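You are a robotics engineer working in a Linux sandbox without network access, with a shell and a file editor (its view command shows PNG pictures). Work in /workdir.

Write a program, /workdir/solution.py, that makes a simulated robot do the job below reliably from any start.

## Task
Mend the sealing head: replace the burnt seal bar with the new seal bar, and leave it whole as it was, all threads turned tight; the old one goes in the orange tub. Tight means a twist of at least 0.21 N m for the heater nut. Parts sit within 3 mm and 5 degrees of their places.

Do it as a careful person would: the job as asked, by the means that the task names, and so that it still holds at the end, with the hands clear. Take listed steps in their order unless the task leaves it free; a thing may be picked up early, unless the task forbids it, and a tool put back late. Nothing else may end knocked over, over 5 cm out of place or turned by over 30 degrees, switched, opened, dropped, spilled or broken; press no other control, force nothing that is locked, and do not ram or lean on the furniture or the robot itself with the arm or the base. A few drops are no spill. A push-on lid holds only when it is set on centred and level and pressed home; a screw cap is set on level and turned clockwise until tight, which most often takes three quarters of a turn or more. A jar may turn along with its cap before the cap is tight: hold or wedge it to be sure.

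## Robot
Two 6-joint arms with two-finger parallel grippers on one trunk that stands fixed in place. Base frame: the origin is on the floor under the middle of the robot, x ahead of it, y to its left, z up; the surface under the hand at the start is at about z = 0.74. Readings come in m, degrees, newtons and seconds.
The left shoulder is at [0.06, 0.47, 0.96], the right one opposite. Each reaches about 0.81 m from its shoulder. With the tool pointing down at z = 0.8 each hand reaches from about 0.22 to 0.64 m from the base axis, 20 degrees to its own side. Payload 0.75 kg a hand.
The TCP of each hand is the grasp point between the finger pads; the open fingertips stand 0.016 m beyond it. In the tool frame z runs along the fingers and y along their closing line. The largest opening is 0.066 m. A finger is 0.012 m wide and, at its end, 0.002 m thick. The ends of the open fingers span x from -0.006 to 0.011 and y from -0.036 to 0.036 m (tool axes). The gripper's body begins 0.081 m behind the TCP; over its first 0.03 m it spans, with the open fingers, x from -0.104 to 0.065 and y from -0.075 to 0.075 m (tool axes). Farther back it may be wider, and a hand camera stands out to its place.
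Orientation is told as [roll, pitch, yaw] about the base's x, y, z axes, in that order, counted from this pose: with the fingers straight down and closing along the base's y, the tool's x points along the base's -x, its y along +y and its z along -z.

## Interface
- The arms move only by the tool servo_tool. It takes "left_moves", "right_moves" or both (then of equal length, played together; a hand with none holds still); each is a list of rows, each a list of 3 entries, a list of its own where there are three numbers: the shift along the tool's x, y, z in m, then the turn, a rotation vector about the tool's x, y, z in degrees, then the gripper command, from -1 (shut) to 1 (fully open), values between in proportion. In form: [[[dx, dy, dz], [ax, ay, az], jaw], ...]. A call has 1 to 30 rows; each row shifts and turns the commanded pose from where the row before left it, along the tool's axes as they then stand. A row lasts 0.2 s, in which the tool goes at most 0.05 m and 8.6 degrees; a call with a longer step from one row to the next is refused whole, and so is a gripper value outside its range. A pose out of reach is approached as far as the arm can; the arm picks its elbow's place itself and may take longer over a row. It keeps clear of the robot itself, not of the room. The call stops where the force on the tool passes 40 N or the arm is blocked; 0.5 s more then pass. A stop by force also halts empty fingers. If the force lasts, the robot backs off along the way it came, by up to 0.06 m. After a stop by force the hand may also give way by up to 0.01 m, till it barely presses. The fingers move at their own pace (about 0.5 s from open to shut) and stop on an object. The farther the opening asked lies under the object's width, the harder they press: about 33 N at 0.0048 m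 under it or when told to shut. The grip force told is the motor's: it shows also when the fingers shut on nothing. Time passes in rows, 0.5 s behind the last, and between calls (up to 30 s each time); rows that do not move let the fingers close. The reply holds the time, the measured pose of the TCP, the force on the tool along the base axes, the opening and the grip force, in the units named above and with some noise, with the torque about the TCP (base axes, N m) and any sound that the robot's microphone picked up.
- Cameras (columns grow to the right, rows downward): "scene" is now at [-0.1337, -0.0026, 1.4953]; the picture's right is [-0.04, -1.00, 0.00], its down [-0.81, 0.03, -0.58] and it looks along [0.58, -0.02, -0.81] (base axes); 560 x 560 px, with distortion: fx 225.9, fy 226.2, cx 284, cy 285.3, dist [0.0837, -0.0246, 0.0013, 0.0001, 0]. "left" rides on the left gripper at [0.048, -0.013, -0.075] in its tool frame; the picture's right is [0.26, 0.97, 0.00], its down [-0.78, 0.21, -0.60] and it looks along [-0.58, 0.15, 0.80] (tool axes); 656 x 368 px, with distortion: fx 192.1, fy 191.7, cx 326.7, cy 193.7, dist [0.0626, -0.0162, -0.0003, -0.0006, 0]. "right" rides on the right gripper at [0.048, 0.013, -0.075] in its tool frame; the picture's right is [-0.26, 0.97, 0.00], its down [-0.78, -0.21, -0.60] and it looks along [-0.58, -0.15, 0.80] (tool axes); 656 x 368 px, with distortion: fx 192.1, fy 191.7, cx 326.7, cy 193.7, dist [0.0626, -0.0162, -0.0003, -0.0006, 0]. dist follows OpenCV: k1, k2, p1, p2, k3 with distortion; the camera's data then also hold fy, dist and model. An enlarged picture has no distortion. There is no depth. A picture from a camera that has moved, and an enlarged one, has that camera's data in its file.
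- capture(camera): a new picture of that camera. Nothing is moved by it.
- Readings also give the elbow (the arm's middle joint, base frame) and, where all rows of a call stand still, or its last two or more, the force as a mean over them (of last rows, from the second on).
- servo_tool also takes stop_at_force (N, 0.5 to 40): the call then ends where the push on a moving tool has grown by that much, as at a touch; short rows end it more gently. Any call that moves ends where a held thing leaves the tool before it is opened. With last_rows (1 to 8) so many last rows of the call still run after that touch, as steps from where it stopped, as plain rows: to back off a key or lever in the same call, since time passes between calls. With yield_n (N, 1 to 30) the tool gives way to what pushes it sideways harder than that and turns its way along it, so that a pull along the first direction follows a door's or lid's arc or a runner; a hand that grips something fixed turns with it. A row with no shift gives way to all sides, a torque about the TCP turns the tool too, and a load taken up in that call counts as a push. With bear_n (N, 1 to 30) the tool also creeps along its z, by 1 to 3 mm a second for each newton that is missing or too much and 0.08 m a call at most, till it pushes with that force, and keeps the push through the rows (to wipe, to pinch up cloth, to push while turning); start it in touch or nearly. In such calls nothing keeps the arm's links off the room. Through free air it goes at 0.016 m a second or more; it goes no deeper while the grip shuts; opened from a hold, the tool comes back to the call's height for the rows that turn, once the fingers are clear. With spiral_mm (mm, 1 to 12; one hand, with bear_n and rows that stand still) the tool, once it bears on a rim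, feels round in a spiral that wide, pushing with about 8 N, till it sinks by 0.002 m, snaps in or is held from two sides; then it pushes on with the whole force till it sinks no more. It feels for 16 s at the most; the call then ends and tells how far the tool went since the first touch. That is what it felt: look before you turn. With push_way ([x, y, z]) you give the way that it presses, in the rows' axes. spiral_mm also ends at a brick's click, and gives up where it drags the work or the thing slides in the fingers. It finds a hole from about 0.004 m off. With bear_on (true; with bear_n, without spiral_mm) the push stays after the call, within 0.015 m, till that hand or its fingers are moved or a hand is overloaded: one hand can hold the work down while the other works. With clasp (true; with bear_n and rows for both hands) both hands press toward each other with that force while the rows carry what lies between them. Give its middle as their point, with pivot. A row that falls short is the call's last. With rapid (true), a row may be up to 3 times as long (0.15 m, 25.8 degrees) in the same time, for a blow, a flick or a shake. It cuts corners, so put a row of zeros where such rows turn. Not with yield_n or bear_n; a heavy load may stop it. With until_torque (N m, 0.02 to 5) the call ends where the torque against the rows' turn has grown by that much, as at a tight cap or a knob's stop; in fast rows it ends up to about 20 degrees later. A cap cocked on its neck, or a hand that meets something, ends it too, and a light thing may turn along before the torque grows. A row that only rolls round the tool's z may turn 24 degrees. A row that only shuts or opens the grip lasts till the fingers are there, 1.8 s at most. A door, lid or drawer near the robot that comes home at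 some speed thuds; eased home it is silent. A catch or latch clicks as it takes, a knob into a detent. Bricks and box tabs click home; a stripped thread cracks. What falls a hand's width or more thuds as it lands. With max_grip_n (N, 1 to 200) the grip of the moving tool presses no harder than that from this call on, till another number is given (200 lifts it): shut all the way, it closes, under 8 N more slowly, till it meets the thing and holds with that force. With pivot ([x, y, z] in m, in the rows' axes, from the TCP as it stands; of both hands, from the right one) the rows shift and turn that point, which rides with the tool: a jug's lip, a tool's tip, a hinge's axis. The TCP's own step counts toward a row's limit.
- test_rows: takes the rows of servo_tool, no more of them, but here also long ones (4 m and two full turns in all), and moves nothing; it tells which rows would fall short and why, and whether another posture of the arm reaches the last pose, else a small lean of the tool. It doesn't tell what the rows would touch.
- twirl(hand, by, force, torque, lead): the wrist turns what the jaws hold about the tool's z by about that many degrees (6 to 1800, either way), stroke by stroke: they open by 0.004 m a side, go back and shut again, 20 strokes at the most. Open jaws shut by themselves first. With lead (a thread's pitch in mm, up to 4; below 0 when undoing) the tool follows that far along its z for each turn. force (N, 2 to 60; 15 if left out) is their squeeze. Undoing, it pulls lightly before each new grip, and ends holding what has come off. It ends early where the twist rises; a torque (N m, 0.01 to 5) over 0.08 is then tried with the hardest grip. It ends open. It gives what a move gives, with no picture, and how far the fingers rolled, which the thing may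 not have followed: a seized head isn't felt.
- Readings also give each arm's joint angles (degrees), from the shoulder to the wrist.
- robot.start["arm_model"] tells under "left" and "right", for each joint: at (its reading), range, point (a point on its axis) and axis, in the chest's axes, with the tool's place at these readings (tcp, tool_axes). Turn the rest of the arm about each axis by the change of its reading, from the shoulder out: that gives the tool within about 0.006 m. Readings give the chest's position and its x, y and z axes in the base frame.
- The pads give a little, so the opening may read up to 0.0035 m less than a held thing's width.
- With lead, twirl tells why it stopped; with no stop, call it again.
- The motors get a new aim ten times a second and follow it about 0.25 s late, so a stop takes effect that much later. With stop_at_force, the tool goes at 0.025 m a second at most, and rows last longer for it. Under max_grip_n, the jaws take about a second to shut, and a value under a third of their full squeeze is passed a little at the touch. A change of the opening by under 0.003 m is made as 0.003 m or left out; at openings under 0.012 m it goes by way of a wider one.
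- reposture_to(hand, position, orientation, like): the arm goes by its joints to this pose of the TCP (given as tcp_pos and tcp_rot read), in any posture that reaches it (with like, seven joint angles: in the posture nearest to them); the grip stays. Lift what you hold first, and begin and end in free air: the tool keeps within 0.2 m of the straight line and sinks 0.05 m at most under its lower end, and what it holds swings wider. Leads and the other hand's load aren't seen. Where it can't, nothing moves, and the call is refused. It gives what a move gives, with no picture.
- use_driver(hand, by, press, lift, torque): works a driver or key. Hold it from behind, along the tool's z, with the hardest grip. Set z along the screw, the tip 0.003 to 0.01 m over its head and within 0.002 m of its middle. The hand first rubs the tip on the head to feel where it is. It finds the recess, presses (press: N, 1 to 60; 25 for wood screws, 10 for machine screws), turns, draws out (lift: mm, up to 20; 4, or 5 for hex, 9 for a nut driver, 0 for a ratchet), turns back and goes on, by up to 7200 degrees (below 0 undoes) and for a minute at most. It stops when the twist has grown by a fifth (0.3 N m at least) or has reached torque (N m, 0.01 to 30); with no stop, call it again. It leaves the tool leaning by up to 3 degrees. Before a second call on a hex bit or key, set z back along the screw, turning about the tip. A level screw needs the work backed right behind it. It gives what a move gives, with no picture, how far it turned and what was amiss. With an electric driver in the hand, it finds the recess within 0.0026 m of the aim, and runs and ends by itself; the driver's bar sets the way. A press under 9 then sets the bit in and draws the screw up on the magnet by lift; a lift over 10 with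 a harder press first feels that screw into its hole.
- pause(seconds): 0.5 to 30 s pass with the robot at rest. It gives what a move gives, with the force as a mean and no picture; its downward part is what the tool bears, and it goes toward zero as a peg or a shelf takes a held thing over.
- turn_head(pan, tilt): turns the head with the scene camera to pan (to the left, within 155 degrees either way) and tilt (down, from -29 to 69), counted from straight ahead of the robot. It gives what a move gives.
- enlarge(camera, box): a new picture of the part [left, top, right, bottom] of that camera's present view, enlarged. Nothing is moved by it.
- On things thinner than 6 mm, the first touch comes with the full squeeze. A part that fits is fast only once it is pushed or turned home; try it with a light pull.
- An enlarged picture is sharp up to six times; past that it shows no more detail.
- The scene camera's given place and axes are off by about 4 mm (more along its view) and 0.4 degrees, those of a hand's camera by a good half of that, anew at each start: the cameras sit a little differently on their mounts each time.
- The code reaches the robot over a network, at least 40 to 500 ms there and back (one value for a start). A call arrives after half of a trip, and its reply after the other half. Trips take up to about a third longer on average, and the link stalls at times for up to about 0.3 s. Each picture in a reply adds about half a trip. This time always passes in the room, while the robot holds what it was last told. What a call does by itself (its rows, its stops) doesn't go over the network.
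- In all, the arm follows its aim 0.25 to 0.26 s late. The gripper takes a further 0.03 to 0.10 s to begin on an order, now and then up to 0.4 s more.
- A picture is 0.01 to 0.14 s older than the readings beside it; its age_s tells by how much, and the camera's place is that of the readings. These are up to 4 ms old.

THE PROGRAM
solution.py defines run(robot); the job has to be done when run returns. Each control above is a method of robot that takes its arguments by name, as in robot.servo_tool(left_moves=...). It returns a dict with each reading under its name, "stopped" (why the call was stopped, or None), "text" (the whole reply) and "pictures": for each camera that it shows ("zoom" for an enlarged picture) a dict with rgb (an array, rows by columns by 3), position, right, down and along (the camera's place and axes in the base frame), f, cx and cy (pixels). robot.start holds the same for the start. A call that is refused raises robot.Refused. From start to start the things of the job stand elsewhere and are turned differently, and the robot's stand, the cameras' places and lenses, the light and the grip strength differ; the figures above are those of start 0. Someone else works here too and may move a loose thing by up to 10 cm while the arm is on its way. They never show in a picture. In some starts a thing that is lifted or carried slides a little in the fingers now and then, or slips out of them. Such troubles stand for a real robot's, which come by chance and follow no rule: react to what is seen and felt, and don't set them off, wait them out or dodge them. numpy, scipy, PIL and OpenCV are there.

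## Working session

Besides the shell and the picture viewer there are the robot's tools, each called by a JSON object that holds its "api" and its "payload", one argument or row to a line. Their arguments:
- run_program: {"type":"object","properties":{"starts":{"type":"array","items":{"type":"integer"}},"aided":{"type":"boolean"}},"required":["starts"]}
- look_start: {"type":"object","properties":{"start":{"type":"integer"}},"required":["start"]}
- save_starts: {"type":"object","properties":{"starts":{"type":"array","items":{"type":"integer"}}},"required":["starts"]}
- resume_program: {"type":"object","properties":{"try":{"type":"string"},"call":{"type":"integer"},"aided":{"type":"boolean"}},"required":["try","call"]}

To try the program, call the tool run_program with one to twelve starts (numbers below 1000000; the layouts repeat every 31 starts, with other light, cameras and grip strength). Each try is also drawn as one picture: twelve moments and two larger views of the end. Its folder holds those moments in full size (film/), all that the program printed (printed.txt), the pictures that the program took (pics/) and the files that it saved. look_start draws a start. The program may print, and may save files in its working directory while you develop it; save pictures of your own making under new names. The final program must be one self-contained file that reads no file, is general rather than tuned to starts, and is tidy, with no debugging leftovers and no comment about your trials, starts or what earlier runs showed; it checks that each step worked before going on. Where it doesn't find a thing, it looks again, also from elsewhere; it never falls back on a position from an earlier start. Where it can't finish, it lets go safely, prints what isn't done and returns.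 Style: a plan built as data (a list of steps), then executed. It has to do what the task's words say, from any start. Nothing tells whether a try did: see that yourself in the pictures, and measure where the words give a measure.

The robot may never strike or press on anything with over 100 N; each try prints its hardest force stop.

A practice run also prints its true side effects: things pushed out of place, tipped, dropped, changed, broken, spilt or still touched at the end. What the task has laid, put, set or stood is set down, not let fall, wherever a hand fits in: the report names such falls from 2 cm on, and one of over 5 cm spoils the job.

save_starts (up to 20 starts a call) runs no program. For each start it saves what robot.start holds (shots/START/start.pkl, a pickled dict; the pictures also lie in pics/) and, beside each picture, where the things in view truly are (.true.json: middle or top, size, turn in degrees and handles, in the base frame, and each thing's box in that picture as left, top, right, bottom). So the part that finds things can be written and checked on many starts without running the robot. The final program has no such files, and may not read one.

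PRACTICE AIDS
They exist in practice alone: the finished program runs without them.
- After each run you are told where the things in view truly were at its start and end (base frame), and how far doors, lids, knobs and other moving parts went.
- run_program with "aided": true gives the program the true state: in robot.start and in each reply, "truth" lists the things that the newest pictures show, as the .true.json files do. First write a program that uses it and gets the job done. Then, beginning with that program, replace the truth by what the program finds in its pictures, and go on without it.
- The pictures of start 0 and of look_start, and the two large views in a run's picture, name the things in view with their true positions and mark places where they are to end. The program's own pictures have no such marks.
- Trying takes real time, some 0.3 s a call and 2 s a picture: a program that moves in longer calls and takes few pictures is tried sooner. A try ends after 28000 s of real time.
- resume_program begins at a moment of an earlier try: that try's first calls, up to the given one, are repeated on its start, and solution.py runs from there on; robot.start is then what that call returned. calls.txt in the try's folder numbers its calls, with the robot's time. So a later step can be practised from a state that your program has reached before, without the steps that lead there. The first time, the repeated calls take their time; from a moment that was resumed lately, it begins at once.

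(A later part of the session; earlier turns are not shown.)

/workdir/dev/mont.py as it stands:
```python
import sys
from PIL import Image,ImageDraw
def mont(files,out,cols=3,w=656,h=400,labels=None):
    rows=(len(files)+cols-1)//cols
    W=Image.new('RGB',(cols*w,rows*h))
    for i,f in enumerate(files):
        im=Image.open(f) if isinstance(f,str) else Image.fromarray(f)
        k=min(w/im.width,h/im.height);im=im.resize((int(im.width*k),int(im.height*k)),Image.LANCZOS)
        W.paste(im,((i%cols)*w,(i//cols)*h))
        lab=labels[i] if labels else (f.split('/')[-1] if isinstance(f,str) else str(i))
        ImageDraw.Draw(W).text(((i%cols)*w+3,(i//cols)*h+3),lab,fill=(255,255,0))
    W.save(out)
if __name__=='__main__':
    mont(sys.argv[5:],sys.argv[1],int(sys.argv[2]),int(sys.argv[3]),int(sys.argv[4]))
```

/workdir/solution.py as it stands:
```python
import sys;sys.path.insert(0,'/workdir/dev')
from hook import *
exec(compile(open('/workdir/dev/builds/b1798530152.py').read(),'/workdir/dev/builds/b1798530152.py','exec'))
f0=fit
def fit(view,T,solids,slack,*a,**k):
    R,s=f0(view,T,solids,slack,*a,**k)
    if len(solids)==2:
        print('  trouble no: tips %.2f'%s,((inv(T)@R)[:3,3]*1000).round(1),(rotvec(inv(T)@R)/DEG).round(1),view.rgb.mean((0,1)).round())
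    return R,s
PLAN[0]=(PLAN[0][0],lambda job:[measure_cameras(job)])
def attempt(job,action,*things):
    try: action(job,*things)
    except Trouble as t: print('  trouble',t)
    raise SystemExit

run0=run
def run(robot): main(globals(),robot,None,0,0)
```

```bash
cd /workdir; cat src/g_moves.py
```

```text
# ---------------------------------------------------------------- handling

LONGEST = 0.583          # the arm's span, shoulder to wrist, at which it still works well
BOARD = 0.008            # its thickness
TIP, NOD = 52 * DEG, 24 * DEG    # the tool's lean when it tips a fallen part over, and back when it takes it
CLEARANCE = 0.0096       # of the open fingers around a part, both sides together
STROKE, PITCH = 330 * DEG, 0.00125
RUN_DOWN = 1950 * DEG    # from the top of its thread, a nut surely turns this far before it bears
SNUG, FIRM, TIGHT = 0.15, 0.25, 0.34     # N m, as read with the wrist's own friction


def grasp_for(arm, poses, height, yaws=(0, np.pi), longest=LONGEST, nod=0.0, hindrance=lambda G: 0):
    """The tool's pose on a thing that is to be held at all these poses: upright, or leaning to reach."""
    def cost(option):
        yaw, pitch, roll = option
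        G = backed(grip_on(np.eye(4), height - 0.008, yaw) @ pose(R=turn([roll, pitch, 0])), 0.008)
        excess = 40 * max(0, max(arm.chain.span(T @ G) for T in poses) - longest) + 100 * hindrance(G)
        return excess + abs(pitch - nod) + 3 * abs(roll) + 0.3 * abs(np.sin(yaw - yaws[0])), G

    def handiness(option):
        return option[0] + 0.05 * sum(arm.chain.posture(T @ option[1])[5] ** 2 for T in poses)

    leans = [(pitch * DEG, roll * DEG) for pitch in range(-36, 37, 3) for roll in (0, -8, 8)]
    return min((min((cost((yaw, *lean)) for lean in leans), key=lambda option: option[0]) for yaw in yaws),
               key=handiness)[1]


def close_in(arm, target, look, distances=(0.085, 0.03)):
    """Go to the pose that `target` gives, looking from each of two distances on the way."""
    for distance, spread in zip(distances, (WIDE, NARROW)):
        arm.move(backed(target(), distance))
        look(spread)
    arm.move(backed(target(), 0.021), pace=0.01)
    arm.settle(backed(target(), 0.021), 0.002, 0.004)
    arm.move(target(), pace=0.008)
    if (inv(arm.pose()) @ target())[2, 3] > 0.007:
        raise Trouble("the fingers have met something")
    arm.settle(target(), 0.001)


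def close_in_on_seat(job, arm, part, G):
    job.make_way_for(arm)
    arm.opening = part.width + CLEARANCE
    close_in(arm, lambda: job.place_of(part) @ G, lambda spread: job.look_at_head(arm, spread),
             (0.15 - part.seat[2] - part.grip, max(0.03, 0.1 - part.seat[2] - part.grip)))


def check_width(arm, width, name, margin=0.003):
    if abs(arm.width() - width) > margin:
        raise Trouble(f"the {name} is not between the fingers")


def take_hold(arm, part, T):
    """Shut the fingers on the part that lies at T, which squares it up and centres it between them."""
    held = inv(arm.pose()) @ T
    line = held[1, :3]
    axis = line * ([1, 1, 0] if part.thread and abs(line[2]) < 0.7 else np.abs(line) == np.abs(line).max())
    held = pose(R=turn(np.cross(held[:3, :3] @ axis / norm(axis), [0, 1, 0]))) @ held
    ys = part.corners(held)[:, 1]
    arm.grip(0)
    check_width(arm, np.ptp(ys), part.name, 0.003 if part.fitted else 0.012)
    arm.held, arm.gauge = pose((0, -(ys.min() + ys.max()) / 2, 0)) @ held, arm.width()


def safe_heights(job, arm, tools):
    """For each pose of the tool: the least height at which the hand and its load keep clear of all else."""
    part, relief = arm.load, job.chart.relief(job.obstacles(arm.load, filled=True), 0.014, TABLE + BOARD)
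    load = [box(x, (-part.width / 2, part.width / 2), (0, part.height)) for x in np.linspace(0, part.length, 5)]
    points = np.vstack([apply(arm.held, np.vstack(load)), hand(arm.width())])
    return np.array([T[2, 3] + job.chart.depths(relief, apply(T, points)).max() + 0.013 for T in tools])


def rise_clear(job, arm):
    height = safe_heights(job, arm, [arm.pose()])[0]
    for _ in range(2):
        if arm.pose()[2, 3] < height - 0.004:
            arm.move(at_height(arm.pose(), height), pace=0.005)


def lift(job, arm, part):
    """Raise the gripped part till it is free, and see how it sits in the hand."""
    job.lose(part)
    arm.load, part.fitted, part.rise, part.pose = part, False, 0.0, None
    rise_clear(job, arm)
    check_width(arm, arm.gauge, part.name, 0.012)
    arm.gauge = arm.width()
    job.look_at_load(arm)


def pick_from_table(job, arm, part):
    """Take a loose part, clear of all else; one that has fallen over, best by its ends."""
    short, slant = part.length < 0.032, part.slant(part.lean)
    yaws, nod = np.arange(0, 360, 15 if part.thread else 90 if short else 180) * DEG, 0.0
    if short and abs(slant) > 20 * DEG:
        yaws, nod = np.array([-np.sign(slant) * 90, 0, 180]) * DEG, min(NOD, abs(slant))
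    relief = job.chart.relief(job.obstacles(part), 0.004, 0.0)

    def opening(G):
        return min(0.066, np.ptp(part.corners(inv(G) @ part.lean)[:, 1]) + 0.018)

    def hindrance(G):
        return norm(np.maximum(0, job.chart.depths(relief, apply(part.pose @ G, hand(opening(G))))))

    G = grasp_for(arm, [part.pose], part.grip, yaws, nod=nod, hindrance=hindrance)
    job.make_way_for(arm)
    arm.opening = opening(G)
    close_in(arm, lambda: part.pose @ G, lambda spread: job.look_at(arm, part, spread))
    take_hold(arm, part, part.pose @ part.lean)
    lift(job, arm, part)


def pick_from_head(job, arm, part):
    """Take a part out of the head, if a light pull shows it to be free."""
    close_in_on_seat(job, arm, part, grasp_for(arm, [job.seat(part)], part.grip))
    take_hold(arm, part, job.place_of(part))
    start = arm.pose()
    arm.move(raised(start, 0.016), pace=0.004, free=False)
    if arm.pose()[2, 3] < start[2, 3] + 0.006:
        part.rise /= 2
        raise Trouble(f"the {part.name} is stuck in the head")
    lift(job, arm, part)


def strain(arm, T):
    """How awkward it is to hold the load at T: by a twisted or folded wrist, or a long span."""
    tool = T @ inv(arm.held)
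    bend, twist = arm.chain.posture(tool)[4:]
    excess = [abs(twist) - 160 * DEG, abs(bend - 70 * DEG) - 40 * DEG, arm.chain.span(tool) - LONGEST]
    return 0.3 * abs(twist) + np.maximum(0, excess) @ [10, 30, 100]


def handiest(arm, T, lean=np.eye(4)):
    return min(T @ lean, T @ level(0, 0, 0, np.pi) @ lean, key=lambda T: strain(arm, T))


def stance(arm):
    """How the held part is to meet the table: upright, or tipped towards that as far as the hand can lean."""
    hanging = pose(R=DOWN) @ arm.held
    lean = rolled((roll_of(hanging) - np.clip(arm.load.slant(hanging), -TIP, TIP)) / DEG)
    return raised(lean, -arm.load.lowest(lean))


def free_spot(job, arm, partner=None):
    """A pose for the held part on open ground: handy for this arm, or else within a partner's reach as well."""
    chart, lean, options = job.chart, stance(arm), []
    space = chart.distances(chart.ground * (chart.relief(job.obstacles(arm.load), 0, 0) == 0))
    points, body = chart.points[::3, ::3], apply(lean @ inv(arm.held), BODY)
    needs = [((x, 0, 0), 0) for x in np.linspace(-1, 1, 5) * arm.load.length] + [(p, 0.03) for p in body if p[2] < 0.05]
    reach, distance = norm(points[..., :2] - arm.chain.shoulder[:2]), norm(points[..., :2] - WORKPLACE)
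    excess = [reach - 0.46, 0.3 - reach, points[..., 0] - 0.47, 0.3 - points[..., 0], 0.2 - distance]
    if partner:
        excess = [reach - 0.58, norm(points[..., :2] - partner.chain.shoulder[:2]) - 0.58]
    for yaw in np.arange(0, 360, 30) * DEG:
        room = np.min([chart.read(space, points + turn([0, 0, yaw]) @ p) + spare for p, spare in needs], 0)
        cost = (distance + 4 * np.maximum(0, excess).sum(0)
                + 12 * np.maximum(0, 0.05 - room) + 60 * np.maximum(0, 0.034 - room))
        x, y, _ = points[np.unravel_index(cost.argmin(), cost.shape)]
        on_board = not chart.green[tuple(chart.cells([x, y]).round().astype(int)[::-1])]
        T = level(x, y, TABLE + BOARD * on_board, yaw) @ lean
        options.append((cost.min() + 0.05 * strain(arm, T), T))
    return min(options, key=lambda option: option[0])[1]


def check_load(arm):
    check_width(arm, arm.gauge, arm.load.name)


def carry_over(job, arm, T):
    """Bring the held part to T, or just clear of what lies there; on the way it stays low, lest it fall far."""
    rise_clear(job, arm)
    tools = [arm.chain.fk(q) for q in arm.chain.course(arm.joints() + arm.offsets, T @ inv(arm.held), 0.01)]
    heights = maximum_filter1d(safe_heights(job, arm, tools), 3)
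    heights[[0, -1]] = np.maximum(heights[[0, -1]], [tools[0][2, 3], tools[-1][2, 3]])
    arm.move(*map(at_height, tools, heights), pace=0.011)
    check_load(arm)


def release(arm):
    arm.grip(min(0.066, arm.width() + CLEARANCE))
    arm.load = None


def set_down(job, arm, T):
    """Stand the held part at T, and see that it stays there."""
    part, job.charted = arm.load, False
    carry_over(job, arm, raised(T, 0.015))
    with suppress(Trouble):
        job.look_at_load(arm)
    arm.move(raised(T, -0.004) @ inv(arm.held), pace=0.008, free=False)
    check_load(arm)
    if part.lowest(arm.carried()) > part.lowest(T) + 0.013:
        job.chart.ground[job.chart.cover(part.corners(T))] = 0
        raise Trouble(f"something lies under the {part.name}")
    part.place(pose(arm.carried()[:3, 3], T[:3, :3]))
    arm.relax()
    release(arm)
    arm.move(backed(arm.pose(), 0.035), pace=0.01)
    if abs(part.slant(T)) > 5 * DEG:
        return job.seek(part, [part.pose])
    part.before = None
    job.look_at(arm, part, WIDE)


def sits_square(arm):
    """Whether the held part is fit to be put into the head."""
    return (tilt_of(pose(R=DOWN) @ arm.held) < 6 * DEG and abs(arm.held[0, 3]) < 0.005
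            and abs(arm.held[2, 3] - arm.load.grip) < 0.0065 and abs(arm.gauge - arm.load.width) < 0.003)


def way_in(job, arm):
    """The turn of the held part in its seat.

    A nut tips easily about the fingers' closing line. That line is laid along the arm, the way
    that the hand is pushed when it meets something.
    """
    part, seat = arm.load, job.seat(arm.load)
    if not part.thread:
        return inv(seat) @ handiest(arm, seat)

    def cost(twist):
        tool = seat @ twist @ inv(arm.held)
        return abs(np.cos(arm.chain.posture(tool)[5])) - tool[:2, 0] @ (seat - job.head.pose)[:2, 3]

    return min((level(0, 0, 0, yaw) for yaw in np.arange(0, 360, 10) * DEG), key=cost)


def look_past_load(job, arm, tool):
    """Measure the head from beside this pose of the tool; past a long part, from farther off at first."""
    aside = 0.6 * arm.load.length * np.sign((inv(tool) @ pose(arm.chain.shoulder))[1, 3])
    shifts = [(-0.033, 0, 0)] if arm.load.thread else [(0, 2 * aside, 0), (0.025, aside, 0)]
    for shift, spread in zip(shifts, (WIDE, NARROW)):
        carry_over(job, arm, at_height(tool @ pose(shift) @ arm.held, TABLE + 0.095))
        job.look_at_head(arm, spread)


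def insert(job, arm):
    """Lower the held part into its place in the head, and let it go once it is seen to be there."""
    part, twist = arm.load, way_in(job, arm)

    def tool(height):
        return job.seat(part) @ twist @ pose((0, 0, height)) @ inv(arm.held)

    def height(along=0.0):
        return apply(arm.carried(), [along, 0, 0])[2] - job.seat(part)[2, 3]

    def look():
        """Measure afresh how high the part's higher end stands over its seat."""
        check_load(arm)
        job.look_at_load(arm)
        if part.close_fit:
            job.look_at_head(arm, NARROW)
        return max(height(-part.length), height(part.length))

    for _ in range(4):
        look_past_load(job, arm, tool(0))
        arm.move(tool(part.entry + 0.008), pace=0.01)
        look()
        if not sits_square(arm):
            break
        arm.settle(tool(part.entry + 0.005), 0.0005)
        arm.move(tool(part.entry - 0.007), pace=0.003, free=False)
        if look() > part.entry - 0.003:
            arm.feel_in()
            if look() > part.entry - 0.003:
                continue
        if part.close_fit:
            arm.wiggle()
        else:
            arm.move(raised(arm.pose(), part.thread - 0.003 - height()), pace=0.004, free=False)
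        if (height() + look()) / 2 < part.thread + (0.0015 if part.close_fit else 0.0035):
            release(arm)
            part.fitted, part.rise, part.lean, part.before, job.charted = True, part.thread, pose(), None, False
            return arm.move(backed(arm.pose(), 0.03), pace=0.008)
    raise Trouble(f"the {part.name} does not go in")


def centre_on(job, arm, nut):
    """Bring the open fingers round a nut on its stud, so that it lies on the wrist's axis."""
    sits = job.look_at_seat(arm, nut)
    nut.rise = np.clip((nut.rise + sits[2, 3]) / 2, 0, nut.thread)
    x, y, _ = apply(job.seat(nut), sits[:3, 3])
    target = grip_on(level(x, y, job.seat(nut)[2, 3]), turning_height(nut), yaw_of(arm.pose()) + np.pi)
    arm.settle(target, 0.0008, 0.0015, 3)
    arm.relax()


def turning_height(nut):
    """The grasp point's height over the seat, at which the fingertips clear the block's top plate."""
    return 0.0245 + 0.6 * nut.rise


def wind_back(job, arm, nut, to):
    arm.relax()
    arm.roll(to, nut.width + CLEARANCE, until_torque=0.3)
    centre_on(job, arm, nut)


def reach_for(job, nut):
    """Bring the nearer hand round a nut on its stud; return that arm."""
    arm = job.nearest_arm(job.seat(nut))
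    close_in_on_seat(job, arm, nut, grasp_for(arm, [job.seat(nut)], turning_height(nut) - nut.rise))
    job.charted = False
    return arm


def spin(job, arm, nut, angle):
    """Turn a nut by strokes of the wrist: anticlockwise for an angle over 0, else only till it bears."""
    strokes = int(abs(angle) / STROKE) + 1
    half, lead = angle / strokes / 2, PITCH * angle / strokes / (2 * np.pi)
    for _ in range(strokes):
        wind_back(job, arm, nut, -half)
        free = arm.roll(half, 0, 0.002 - lead, **({"until_torque": SNUG} if angle < 0 else {}))
        check_width(arm, nut.width, nut.name)
        nut.rise, nut.to_go = np.clip(nut.rise + lead, 0, nut.thread), nut.to_go + 2 * half
        if angle < 0 and not free:
            return


def twist(job, arm, nut, torque):
    """Turn a nut clockwise till it resists with this torque, or stays firm under slipping fingers.

    A stroke also ends where the fingers begin to roll off the nut. Return the angle that went easily.
    """
    felt, easy = [0, 0, 0], 0
    for _ in range(4):
        wind_back(job, arm, nut, STROKE / 2)
        arm.grip(0)
        check_width(arm, nut.width, nut.name)
        angle, least = 0, arm.width() - 0.0006
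        while angle < STROKE - 20 * DEG and arm.width() > least:
            step = (20 if max(felt[-2:]) < 0.11 else 6) * DEG
            arm.play([((0, 0, 0), (0, 0, step))])
            felt.append(arm.get("wrist_torque")[2])
            angle, easy = angle + step, easy + step * (felt[-1] < FIRM)
            if np.mean(felt[-3:]) > torque or np.count_nonzero(np.array(felt) > FIRM) > 12:
                return easy
        if max(felt[-3:]) > torque:
            return easy
    let_go_of(job, arm, nut)
    raise Setback(f"the {nut.name} does not get tight")


def let_go_of(job, arm, nut):
    """Open the fingers, see how high the nut stands on its stud, and draw the hand back."""
    arm.relax()
    release(arm)
    nut.rise = np.clip(job.look_at_seat(arm, nut)[2, 3], 0, nut.thread)
    arm.move(backed(arm.pose(), 0.025), pace=0.008)


def drag_head(job, goal):
    """Slide the head over the table by its heater block, bearing part of its weight."""
    block = job.things["heater block"]
    arm = job.nearest_arm(job.head.pose, goal)
    G = grasp_for(arm, [job.seat(block), goal @ pose(block.seat)], block.grip + 0.002, longest=0.57)
    close_in_on_seat(job, arm, block, G)
    job.home, job.charted = job.head.pose if job.home is None else job.home, False
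    arm.grip(0)
    check_width(arm, block.width, block.name)
    held, rest = inv(arm.pose()) @ job.head.pose, (goal - job.head.pose)[:2, 3]
    arm.move(goal @ inv(held), pace=0.008, free=False, force=(*13 * rest / norm(rest), 8))
    T = arm.pose() @ held
    job.head.pose = level(*T[:2, 3], TABLE, yaw_of(T))
    arm.relax()
    release(arm)
    arm.move(backed(arm.pose(), 0.05), pace=0.01)
    job.look_at_head(arm, WIDE)
```

```bash
cd /workdir; cat src/h_plan.py; cat dev/hook.py dev/mk.py
```

```text
# ---------------------------------------------------------------- steps

def measure_cameras(job):
    """The fingertips in each hand camera's picture show how that camera sits on its mount."""
    for arm in job.arms.values():
        job.stand_back(arm)
        tips = fingertips(arm.width())
        view = arm.view(apply(arm.pose(), np.vstack([solid.points[:4] for solid in tips])), 45)
        view.screens = []
        T, score = best(fit(view, arm.pose(), tips, [0.008] * 3 + [0.004] * 3, start=arm.pose() @ pose(shift))
                        for shift in product(np.linspace(-0.0075, 0.0075, 4), repeat=3))
        if score < 0.6:
            arm.move(arm.pose() @ level(0, 0, 0, 40 * DEG))       # for another background next time
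            raise Trouble(f"the {arm.side} fingertips do not show")
        arm.mount_shift = inv(T) @ arm.pose() @ arm.mount_shift


def clear_workplace(job, bar):
    job.survey()
    job.locate(bar)
    if job.clutter is False:
        job.clutter = (job.chart.ground == 0) & ~job.covered([job.head, job.tub, bar])
    if norm(bar.pose[:2, 3] - WORKPLACE) < 0.16:
        lay_aside(job, fetch(job, bar))


def overreach(job, T):
    """By how much the head at T is too far for easy work.

    Each nut needs one arm upright over it, and the bar needs both; but the arm by the tub may lean.
    """
    nuts = [T @ pose((x, 0, 0)) for x in (-STUD_X, STUD_X)]
    ways = [job.nearest_arm(nut).distance(nut) for nut in nuts] + [job.arms["left"].distance(T)]
    leaning = job.arms["right"].distance(T)
    return max(0, max(ways) - 0.552) + 0.4 * max(0, leaning - 0.552)


def draw_near(job):
    job.survey()
    start, chart = job.head.pose, job.chart
    if overreach(job, start) < 0.015:
        return
    clearance, inland = chart.clearance(job.corners(job.head)), chart.distances(chart.top)
    foot = apply(start, [[x, y, 0] for x in np.linspace(-0.085, 0.085, 9) for y in (-0.048, 0.048)])

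    def cost(T):
        shift = T[:3, 3] - start[:3, 3]
        room = chart.read(clearance, foot + np.linspace(0.2, 1, 9)[:, None, None] * shift).min()
        edge = chart.read(inland, T[None, None, :3, 3]).min()
        lacks = np.maximum(0, [0.015 - room, 0.062 - edge, 0.335 - T[0, 3]])
        return 0.08 * norm(shift) + overreach(job, T) + lacks @ [3, 1.5, 0.3]

    goal = min((level(*(WORKPLACE + [dx, dy]), TABLE, yaw_of(start)) for dx in np.arange(-0.06, 0.06, 0.005)
                for dy in np.arange(-0.05, 0.051, 0.005)), key=cost)
    drag_head(job, goal)
    if overreach(job, job.head.pose) > overreach(job, goal) + 0.02:
        raise Trouble("the head is not yet within reach")


def fetch(job, part, arm=None):
    """Get a part from wherever it is now into this hand, or else the nearer one; return that arm."""
    job.survey()
    if part.fitted:
        arm = arm or job.nearest_arm(job.seat(part))
        pick_from_head(job, arm, part)
        return arm
    job.locate(part)
    nearest = job.nearest_arm(part.pose)
    arm = arm or nearest
    if arm is not nearest and arm.distance(part.pose) > 0.65:
        pick_from_table(job, nearest, part)
        lay_aside(job, nearest, arm)
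        job.survey()
    pick_from_table(job, arm, part)
    return arm


def lay_aside(job, arm, partner=None):
    set_down(job, arm, free_spot(job, arm, partner))


def trace(job, part):
    """Bring the map up to date, and find a part again if it has been lost."""
    job.survey()
    if part.before is not None:
        job.locate(part)


def undo(job, nut):
    if not nut.fitted or nut.rise > nut.thread - 0.002:
        return
    arm = reach_for(job, nut)
    spin(job, arm, nut, 2 * np.pi * ((nut.thread - nut.rise) / PITCH + 1.5))
    let_go_of(job, arm, nut)
    if nut.rise < nut.thread - 0.003:
        raise Trouble(f"the {nut.name} is still on its thread")
    nut.rise = nut.thread


def take_off(job, part):
    if part.thread:
        undo(job, part)
    trace(job, part)
    if part.fitted or job.near_head(part.pose[:3, 3], 0.1 + part.length):
        roomy = job.nearest_arm(job.tub.pose)
        choose = part.fitted and not part.thread and roomy.distance(job.head.pose) < 0.572
        lay_aside(job, fetch(job, part, roomy if choose else None))


def scrap(job, part):
    trace(job, part)
    if not part.fitted and np.all(np.abs((inv(job.tub.pose) @ part.pose)[:3, 3]) < (0.068, 0.048, 0.02)):
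        return
    arm = fetch(job, part, job.nearest_arm(job.tub.pose))
    carry_over(job, arm, handiest(arm, job.tub.pose, stance(arm)))
    job.look_at(arm, job.tub, WIDE)
    set_down(job, arm, handiest(arm, level(*job.tub.pose[:2, 3], TABLE + 0.003, yaw_of(job.tub.pose)), stance(arm)))


def put_on(job, part):
    arm = fetch(job, part, job.nearest_arm(job.seat(part)) if part.thread else None)
    for _ in range(4):
        if not sits_square(arm):
            lay_aside(job, arm)
            arm = fetch(job, part, arm)
    insert(job, arm)
    sits = job.look_at_seat(arm, part)
    if norm(sits[:3, 3] - [0, 0, part.thread]) > 0.003 or norm(rotvec(sits)) > 4 * DEG:
        raise Trouble(f"the {part.name} sits askew")
    part.to_go = RUN_DOWN


def inspect(job, part):
    """From across the head, see that a part sits level and right down in its place."""
    arm = job.nearest_arm(job.head.pose)
    job.make_way_for(arm)
    arm.opening = 0.066
    across = [grip_on(job.head.pose, 0.12, side * np.pi / 2) @ pose((0.02, 0, 0)) for side in (-1, 1)]
    arm.move(at_height(arm.pose(), max(arm.pose()[2, 3], TABLE + 0.12)))
    arm.move(min(across, key=arm.chain.span))
    sits = job.look_at_seat(arm, part)
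    if sits[2, 3] > 0.003 or abs(rotvec(sits)[1]) > 2 * DEG:
        raise Setback(f"the {part.name} does not sit right down")


def run_down(job, nut):
    """Screw a nut down to just over the block, which would rock on the bar under a single nut."""
    arm = reach_for(job, nut)
    spin(job, arm, nut, -nut.to_go)
    let_go_of(job, arm, nut)
    if nut.rise > nut.thread - 0.001:
        raise Setback(f"the {nut.name} does not take its thread")
    if nut.rise > 0.004:
        nut.to_go = 2 * np.pi * (nut.rise - 0.002) / PITCH
        raise Trouble(f"the {nut.name} has not come down")


def level_block(job, nut):
    """Turn a nut till the block rocks up against the other one, and back till it lies flat again."""
    arm = reach_for(job, nut)
    twist(job, arm, nut, SNUG)
    spin(job, arm, nut, 110 * DEG)
    let_go_of(job, arm, nut)


def tighten(job, nut):
    """Turn a nut tight; tell whether it was tight already."""
    arm = reach_for(job, nut)
    easy = twist(job, arm, nut, TIGHT)
    let_go_of(job, arm, nut)
    return easy < 30 * DEG


def try_nuts(job, *nuts):
    if not any(tighten(job, nut) for nut in 2 * nuts):
        raise Trouble("the nuts do not stay tight")
    if max(nut.rise for nut in nuts) > 0.004:
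        raise Setback("a nut has jammed on its way down")


def push_back(job):
    def astray():
        job.survey()
        return 0 if job.home is None else norm(job.head.pose[:2, 3] - job.home[:2, 3])

    if astray() > 0.02:
        drag_head(job, job.home)
    if astray() > 0.03:
        raise Trouble("the head is not yet at its place")


GET_READY = [
    ("measure the hand cameras", measure_cameras),
    ("clear the workplace", clear_workplace, "new bar"),
    ("draw the head between the arms", draw_near),
]
MEND = [
    ("undo the left nut", undo, "left nut"),
    ("take off the left nut", take_off, "left nut"),
    ("undo the right nut", undo, "right nut"),
    ("take off the right nut", take_off, "right nut"),
    ("lift off the heater block", take_off, "heater block"),
    ("put the burnt bar in the tub", scrap, "burnt bar"),
    ("lay in the new bar", put_on, "new bar"),
    ("set the heater block back", put_on, "heater block"),
    ("see that the block lies flat", inspect, "heater block"),
    ("set the right nut on its stud", put_on, "right nut"),
    ("run the right nut down", run_down, "right nut"),
    ("set the left nut on its stud", put_on, "left nut"),
    ("run the left nut down", run_down, "left nut"),
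    ("level the heater block", level_block, "left nut"),
    ("tighten the right nut", tighten, "right nut"),
    ("tighten the left nut", tighten, "left nut"),
    ("try both nuts once more", try_nuts, "right nut", "left nut"),
    ("see that the block still lies flat", inspect, "heater block"),
    ("push the head back to its place", push_back),
]
PLAN = GET_READY + MEND


# ---------------------------------------------------------------- running the plan

def recover(job):
    """After a trouble: note what has slipped out, set down or let go of all else, and get the hands clear."""
    job.charted = False
    for arm in job.arms.values():
        if arm.load and arm.width() < 0.012:
            arm.load = None
        if arm.load:
            arm.gauge = arm.width()
            lay_aside(job, arm)
        elif arm.opening == 0:
            arm.relax()
            release(arm)
        job.stand_back(arm)


def attempt(job, action, *things):
    """Do a step, trying again after a trouble; tell whether it got done."""
    tries = 0
    while tries < 12:
        try:
            if tries:
                recover(job)
                job.survey()
            action(job, *things)
            return True
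        except (Trouble, job.robot.Refused, ValueError, IndexError, cv2.error) as trouble:
            print(f"  trouble: {trouble}")
            tries += 1 + getattr(trouble, "tries", 0)
    return False


def run(robot):
    job, number, setbacks = Job(robot), 0, 0
    while number < len(PLAN) and setbacks < 4:
        words, action, *names = PLAN[number]
        print(words)
        try:
            if not attempt(job, action, *[job.things[name] for name in names]):
                break
            number += 1
        except Setback as setback:
            print(f"  setback: {setback}")
            number, setbacks = len(GET_READY), setbacks + 1
    attempt(job, recover)
    left = [step[0] for step in PLAN[number:]]
    print("Not done: " + "; ".join(left) if left else "The sealing head is mended.")
"""dev harness: builds the solution from src/, logs calls, replays, draws fits"""
import time,glob,os,sys,pickle,json,numpy as np,cv2
np.set_printoptions(precision=2,suppress=True,linewidth=200)
def build(): return ''.join(open(f).read() for f in sorted(glob.glob('/workdir/src/[a-z]_*.py')))
class Tap:
    def __init__(s,robot,run=None,n=0):
        s.robot=robot;s.Refused=getattr(robot,'Refused',Exception);s.log=[];s.old=[];s.truth={};s.t0=time.time();s.cap=2600;s.views={}
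        if run:
            d=sorted(glob.glob(f'/workdir/runs/{run}*'))[0];s.start,L=pickle.load(open(d+'/log.pkl','rb'));s.old=L[:n]
            s.out=sys.stdout
            if robot is not None: sys.stdout=open(os.devnull,'w')
        else: s.start=robot.start
        s.note(s.start)
    def note(s,r):
        seen={}
        for t in r.get('truth',[]):
            if 'centre' in t: seen.setdefault(t['name'],[]).append(t)
        s.truth.update(seen)
    def live(s): return len(s.log)>=len(s.old)
    def __getattr__(s,name):
        def f(**kw):
            i=len(s.log)
            if i>s.cap or time.time()-s.t0>7000: raise SystemExit('harness limit')
            if i<len(s.old):
                e=s.old[i]
                if i==len(s.old)-1 or e[0]!=name: sys.stdout=s.out
                assert e[0]==name,(i,e[0],name);r=e[2]
                if isinstance(r,str): s.log.append(e);raise s.Refused(r)
            else:
                try: r=getattr(s.robot,name)(**kw)
                except s.Refused as x: s.log.append((name,kw,str(x)));print('REFUSED',name,x);raise
                if r.get('stopped'): print('  felt' if 'spiral_mm' in kw else '  stop',i+1,r['stopped'])
                odd=[k+':'+str(v) for k,v in r.items() if not k.startswith(('left','right','chest','head','stopped','text','time_s','truth','pictures')) and 'times' not in k and 'stops' not in k]
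                if odd: print('  felt' if 'spiral_mm' in kw else '  sound',i+1,odd)
            s.log.append((name,kw,r));s.note(r);return r
        return f
    def save(s): pickle.dump((s.start,s.log),open('log.pkl','wb'));pickle.dump(s.views,open('views.pkl','wb'))
def draw(g,view,T,solids,k=1.5):
    im=cv2.resize(view.rgb,None,fx=k,fy=k,interpolation=cv2.INTER_CUBIC)
    for s,P,uv,n,w in g['outline'](view,g['inv'](view.pose)@T,solids,6.):
        d,st=g['edges'](view.channel(s.channel),uv,n,3)
        for u,a,b in zip(uv,d,st):
            cv2.circle(im,(int((u[0]+.5)*k*16-8),int((u[1]+.5)*k*16-8)),18,(0,0,255) if b>.07 and abs(a)<1.5 else (255,0,255),-1,cv2.LINE_AA,4)
    return im
def watch(g,tap,pics=True):
    old=g['search']
    def search(view,T,solids,*a,**k):
        R,sc=old(view,T,solids,*a,**k);d=g['inv'](T)@R
        print('  fit',len(tap.log),'%.2f'%sc,d[:3,3]*1000,np.degrees(g['rotvec'](d)))
        if pics and tap.live(): cv2.imwrite('v%03d.jpg'%len(tap.log),draw(g,view,R,solids)[...,::-1])
        return R,sc
    g['search']=search
def show(tap,arm,tag='',T=None,g=None):
    r=arm.job.reading;h=arm.side
    e='' if T is None else 'err %s'%(g['gap'](arm.pose(),T)*np.r_[[1000]*3,[57.3]*3])
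    print(tag,len(tap.log),'p',arm.pose()[:3,3]*1000,e,'q6',r[h+'_joint angles'][6],'F',r[h+'_contact_force'],'Tz',r[h+'_wrist_torque'][2],'w',r[h+'_grip_width'],r[h+'_grasp_force'])
def tr(tap,*names):
    print('   true',[(n[:10],t['centre'],t['yaw'],t['tilt']) for n in names for t in tap.truth.get(n,[])])

NAMES={'head':'head carrier','tub':'orange tub','heater block':'heater block','burnt bar':'burnt seal bar','new bar':'new seal bar','left nut':'heater nut','right nut':'heater nut'}
def instrument(g,tap,pics=True):
    """verbose dev prints around the solution's own functions"""
    Job,Arm=g['Job'],g['Arm'];inv=g['inv'];K=np.r_[[1000]*3,[57.3]*3];st={}
    old=g['search']
    def search(view,T,solids,*a,**k):
        R,sc=old(view,T,solids,*a,**k)
        if sc>=st.get('sc',-1) or st.get('view') is not view: st.update(view=view,R=R,sc=sc,solids=solids,T=T)
        return R,sc
    g['search']=search
    def wrap(cls,name,after):
        f=getattr(cls,name)
        def w(self,*a,**k):
            try: return f(self,*a,**k)
            finally: after(self,*a,**k)
        setattr(cls,name,w)
    def fitline(tag):
        d=inv(st['T'])@st['R'];print('  %d %s %.2f'%(len(tap.log),tag,st['sc']),(d[:3,3]*1000).round(1),np.degrees(g['rotvec'](d)).round(1))
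        tap.views[len(tap.log)]=dict(tag=tag,cam=st['view'].pose,size=st['view'].size,T=st['T'],R=st['R'],sc=st['sc'],solids=[(s.points,s.channel,s.weight,s.planes is not None) for s in st['solids']],screens=[s.points for s in st['view'].screens])
        if pics and tap.live(): cv2.imwrite('v%03d.jpg'%len(tap.log),draw(g,st['view'],st['R'],st['solids'],1.2)[...,::-1])
    wrap(Job,'look_at',lambda j,a,t,s:fitline('see '+t.name))
    wrap(Job,'look_at_head',lambda j,a,s,d=None:fitline('see head'))
    wrap(Job,'look_at_seat',lambda j,a,t:(fitline('seat '+t.name+' rise %.1f'%(t.rise*1000)),t.thread and print('      in hand',((inv(a.pose())@st['R'])[:3,3]*1000).round(1))))
    def ld(j,a): fitline('load');print('      held',(a.held[:3,3]*1000).round(1),'tilt %.1f'%(g['tilt_of'](g['pose'](R=g['DOWN'])@a.held)*57.3))
    wrap(Job,'look_at_load',ld)
    ex=Job.examine
    def examine(j,t,place):
        t0=time.time();T,sc=ex(j,t,place)
        print('  %d examine'%len(tap.log),t.name,(place*1000).round(),'support %.0f'%sc,'at',(g['apply'](T,[0,0,t.height/2])*1000).round(),'roll %.0f yaw %.0f'%(g['roll_of'](T)*57.3,g['yaw_of'](T)*57.3),'%.0fs'%(time.time()-t0),'|| true',[([round(1000*c) for c in x['centre']],x['yaw'],x['tilt']) for x in tap.truth.get(NAMES[t.name],[])]);return T,sc
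    wl=g['way_it_lies']
    EX=[]
    def way_it_lies(views,thing,spots,faces,taken):
        T,sc=wl(views,thing,spots,faces,taken)
        EX.append(dict(views=[dict(rgb=v.rgb,pose=v.pose,f=v.f,centre=v.centre,screens=[s.points for s in v.screens]) for v in views],name=thing.name,spots=spots,faces=faces,taken=taken,r=(T,sc),truth=dict(tap.truth),call=len(tap.log)));pickle.dump(EX,open('ex.pkl','wb'))
        if pics: cv2.imwrite('x%03d.jpg'%len(tap.log),np.hstack([cv2.resize(draw(g,v,T,thing.details,1.2),(500,400)) for v in views])[...,::-1])
        return T,sc
    g['way_it_lies']=way_it_lies
    Job.examine=examine
    wrap(Arm,'feel_in',lambda a:print('  %d feel_in'%len(tap.log),(a.pose()[:3,3]*1000).round(1),'F',a.get('contact_force').round()))
    wrap(Job,'locate',lambda j,t:print('  %d locate'%len(tap.log),t.name,st.get('found'),None if t.pose is None else (t.pose[:3,3]*1000).round()))
    fd=g['Survey'].find
    def find(s,*a): r=fd(s,*a);st['found']=[(round(float(x[1]),2),(x[0][:2,3]*1000).round().astype(int).tolist()) for x in sorted(r,key=lambda x:-x[1])[:3]];return r
    g['Survey'].find=find
    def mv(tag):
        def f(a,*r,**k):
            T=[x for x in r if isinstance(x,np.ndarray)][-1]
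            print('  %d %s %s'%(len(tap.log),a.side[0],tag+('!' if k.get('free') is False else '')),(a.pose()[:3,3]*1000).round(),'e',(g['gap'](a.pose(),T)*K).round(1),'F',a.get('contact_force').round(),'w',a.width())
        return f
    tw=g['twist']
    def twist(job,arm,nut,torque):
        n=len(tap.log)
        try: a=tw(job,arm,nut,torque);print('      twist angle %.0f'%(a*57.3));return a
        finally: print('      felt',' '.join('%d'%round(100*r[arm.side+'_wrist_torque'][2]) for nm,kw,r in tap.log[n:] if nm=='servo_tool' and len(kw[arm.side+'_moves'])==1 and kw[arm.side+'_moves'][0][2]==-1 and kw[arm.side+'_moves'][0][1][2]>0),'| grip',arm.get('grasp_force'),[r['sound'] for nm,kw,r in tap.log[n:] if not isinstance(r,str) and r.get('sound')])
    g['twist']=twist
    wrap(Arm,'wiggle',lambda a,*r,**k:print('  %d wiggle'%len(tap.log),(a.pose()[:3,3]*1000).round(1),'F',a.get('contact_force').round()));wrap(Arm,'anchor',lambda a:print('  %d anchor'%len(tap.log),a.side,a.anchored));wrap(Arm,'move',mv('mv'));wrap(Arm,'settle',mv('st'))
    wrap(Arm,'roll',lambda a,to,op,*r,**k:op==0 and print('  %d %s roll'%(len(tap.log),a.side[0]),(a.pose()[:3,3]*1000).round(1),'q6 %.0f'%(a.joints()[5]*57.3),'F',a.get('contact_force').round(),'Tz',a.get('wrist_torque')[2],'w',a.width(),a.job.reading.get('sound','')))
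ARM=['command','anchored','opening','offsets','lags','mount','mount_shift','sighted','held','gauge'];THING=['rise','fitted','pose','to_go','lean','before']
def snapshot(job):
    import copy
    return copy.deepcopy(dict(arms={k:({n:getattr(a,n) for n in ARM},a.load and a.load.name) for k,a in job.arms.items()},
        things={k:{n:v for n,v in vars(t).items() if n in THING or n in('tight','spot')} for k,t in job.things.items()},
        job={n:v for n,v in vars(job).items() if n not in('robot','arms','lens','things','head','tub','chart','charted')}))
def restore(job,S):
    for k,(d,load) in S['arms'].items(): vars(job.arms[k]).update(d);job.arms[k].load=load and job.things[load]
    for k,d in S['things'].items(): vars(job.things[k]).update(d)
    vars(job).update(S['job'])
    for t in job.things.values():
        if t.lean is None: t.lean=np.eye(4)
def main(g,robot,run=None,step=0,last=99,pics=True):
    tap=Tap(robot);C={};plan=list(g['PLAN'])
    if run:
        d=sorted(glob.glob(f'/workdir/runs/{run}*'))[0];C={k:v for k,v in pickle.load(open(d+'/ck.pkl','rb')).items() if k<=step}
        tap.start,L=pickle.load(open(d+'/log.pkl','rb'));tap.log=[(a,b,c if isinstance(c,str) else {k:v for k,v in c.items() if k!='pictures'}) for a,b,c in L[:C[step][0]]]
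        init=g['Job'].__init__
        def i2(s,r): init(s,r);restore(s,C[step][1])
        g['Job'].__init__=i2
        plan[step]=(plan[step][0],lambda job,*a,f=plan[step][1]:(job.chart or not any(x.load for x in job.arms.values()) and job.survey(),f(job,*a)),*plan[step][2:])
    begun=[]
    def tagged(k,action):
        first=[1]
        def f(job,*a):
            if k<step and not begun: return
            begun.append(1)
            if k>last: raise SystemExit
            if first: first.pop();C[k]=(len(tap.log),snapshot(job));print(' [step %d call %d t %s]'%(k,len(tap.log),job.reading['time_s']))
            try: action(job,*a)
            except (ValueError,IndexError,cv2.error):
                import traceback;print('EXC',traceback.format_exc()[-140:].replace('\n',' '));print(traceback.format_exc());raise
            if k==last: C[k+1]=(len(tap.log),snapshot(job));print(' [step %d call %d]'%(k+1,len(tap.log)))
        return f
    g['PLAN'][:]=[(w,tagged(k,a),*n) for k,(w,a,*n) in enumerate(plan)]
    instrument(g,tap,pics)
    import io,traceback
    class Tee:
        def __init__(s): s.f=open('trace.txt','w');s.o=sys.stdout;s.buf=''
        def write(s,t):
            s.f.write(t);s.buf+=t
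            while '\n' in s.buf:
                l,s.buf=s.buf.split('\n',1)
                if l.startswith(('  trouble','  setback','Not done','The seal','REFUSED','  stop','EXC','  sound','DROP')): s.o.write('%s [%d:%d]\n'%(l[:150],max(C) if C else 0,len(tap.log)))
        def flush(s): s.f.flush()
    sys.stdout=tee=Tee()
    try: g['run0'](tap)
    except SystemExit as x: print('  stop harness',x) if x.args else 0
    except Exception: print('EXC',traceback.format_exc()[-140:].replace('\n',' '));print(traceback.format_exc())
    finally: sys.stdout=tee.o;tee.f.close();tap.save();pickle.dump(C,open('ck.pkl','wb'));print('calls',len(tap.log),'real %.0f'%(time.time()-tap.t0))
import sys,glob,pickle,os,time
sys.path.insert(0,'/workdir/dev')
from hook import build
a=sys.argv[1:]+[None]*3
run=None if a[0] in(None,'-') else a[0];step=int(a[1] or 0);last=int(a[2] or 99)
os.makedirs('/workdir/dev/builds',exist_ok=True);f='/workdir/dev/builds/b%d.py'%time.time();open(f,'w').write(build())
open('/workdir/solution.py','w').write("""import sys;sys.path.insert(0,'/workdir/dev')
from hook import *
exec(compile(open(%r).read(),%r,'exec'))
run0=run
def run(robot): main(globals(),robot,%r,%d,%d)
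"""%(f,f,run,step,last))
if run:
    d=sorted(glob.glob(f'/workdir/runs/{run}*'))[0];print('resume',d.split('/')[-1],'call',pickle.load(open(d+'/ck.pkl','rb'))[step][0])
```

```bash
cd /workdir; ls runs/050_start133 | head -5; cd dev; python3 mont.py /tmp/m.jpg 2 600 500 ../runs/050_start133/v255.jpg ../runs/050_start133/v749.jpg; grep -n -B8 -A3 "trouble" ../runs/050_start133/trace.txt | cut -c1-170 | head -60
```

```text
calls.txt
ck.pkl
ex.pkl
film.png
printed.txt
7-clear the workplace
8- [step 1 call 6 t 7.1]
9-  9 locate head [(0.97, [414, -67]), (0.94, [414, -68]), (0.61, [300, -250])] [414. -67. 740.]
10-  9 locate tub [(0.71, [345, -312]), (0.51, [332, -283])] [ 345. -312.  740.]
11-  9 locate new bar [(1.15, [457, 123])] [457. 123. 740.]
12-  9 locate new bar [(1.15, [457, 123])] [457. 123. 740.]
13-  10 l mv [456. 128. 847.] e [-0.8  5.1 -2.3  0.   0.4 -0.2] F [-8.  7. -1.] w 0.042
14-  11 see new bar 0.18 [-0.1 -0.3  0.1] [ 0.3 -0.3 -0.7]
15:  trouble: the new bar is not where it was
16-  12 l mv [455. 127. 871.] e [-0.9 -1.3  1.4 -0.1  0.1  0.3] F [ 0. -0. -4.] w 0.042
17-  13 l mv [284. 440. 951.] e [ 3.9  0.   1.4  0.2 -0.2 -0.1] F [ 6. -1.  0.] w 0.042
18-  16 locate head [(0.99, [414, -67]), (0.97, [413, -67]), (0.31, [625, -52])] [414. -67. 740.]
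--
188-  247 see head 0.62 [ 0.3 -1.5  0.2] [-0.2  0.1 -1.3]
189-  248 seat right nut rise 7.0 0.68 [ 0.8 -0.5  1.2] [0.2 0.2 0. ]
190-      in hand [ 1.5  1.7 19.8]
191-  249 r st [396. -44. 828.] e [-0.4  0.6 -0.9 -0.   0.  -0.3] F [-3. -3. -0.] w 0.0383
192-  251 r roll [396.5 -44.3 827.6] q6 159 F [-3. -4. -1.] Tz -0.02 w 0.0284 
193-  254 see head 0.66 [-3.2 -0.  -0.4] [-0.1  0.5 -0.1]
194-  255 seat right nut rise 7.0 0.20 [ 0.3 -0.4  1.8] [ 0.1  0.  -0. ]
195-      in hand [-1.4 -2.7 19.5]
196:  trouble: the right nut does not show in its place
197-  256 r mv [396. -46. 866.] e [-0.9 -1.3 -3.6 -0.1 -0.   0.1] F [-0. -1. -4.] w 0.0383
198-  257 r mv [ 278. -441.  947.] e [-2.3 -0.8 -3.3  0.   0.3  0.1] F [ 6.  1. -0.] w 0.0383
199-  260 locate head [(1.1, [351, -13]), (0.91, [351, -13])] [355.  -6. 740.]
--
595-  737 seat right nut rise 0.0 0.72 [ 1.2  0.2 -0. ] [-0.1  0.4  0. ]
596-      in hand [-4.8  2.6 25.8]
597-  740 r st [389. -49. 829.] e [ 1.   2.6  4.3 -0.1 -0.4  0.1] F [-0.  0. -2.] w 0.038
598-      twist angle 0
599-      felt 37 32 46 | grip 32.2 []
600-  748 see head 0.58 [-2.   1.  -0.3] [-0.4 -0.1 -0.2]
601-  749 seat right nut rise 0.0 0.32 [ 0.5 -0.5 -2.7] [0.1 0.1 0. ]
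602-      in hand [-9.4 -2.4 31.6]
603:  trouble: the right nut does not show in its place
604-  750 r mv [394. -49. 869.] e [-0.6  0.5 -1.3 -0.  -0.1 -0. ] F [-0. -1. -4.] w 0.038
605-  751 r mv [ 278. -439.  948.] e [-1.8  1.5 -2.3 -0.1  0.5  0.2] F [ 6.  2. -0.] w 0.038
606-  754 locate head [(0.95, [350, -17]), (0.89, [350, -17])] [350.  -8. 740.]
```

View /tmp/m.jpg

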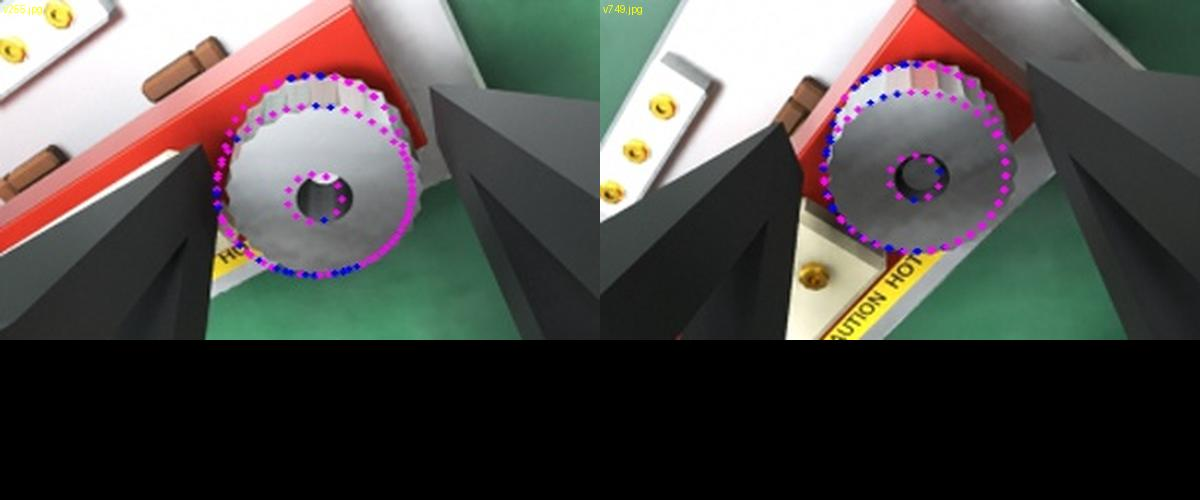

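```bash
cd /workdir; python3 dev/mk.py; cat solution.py
```

```text
import sys;sys.path.insert(0,'/workdir/dev')
from hook import *
exec(compile(open('/workdir/dev/builds/b1798530445.py').read(),'/workdir/dev/builds/b1798530445.py','exec'))
run0=run
def run(robot): main(globals(),robot,None,0,99)
```

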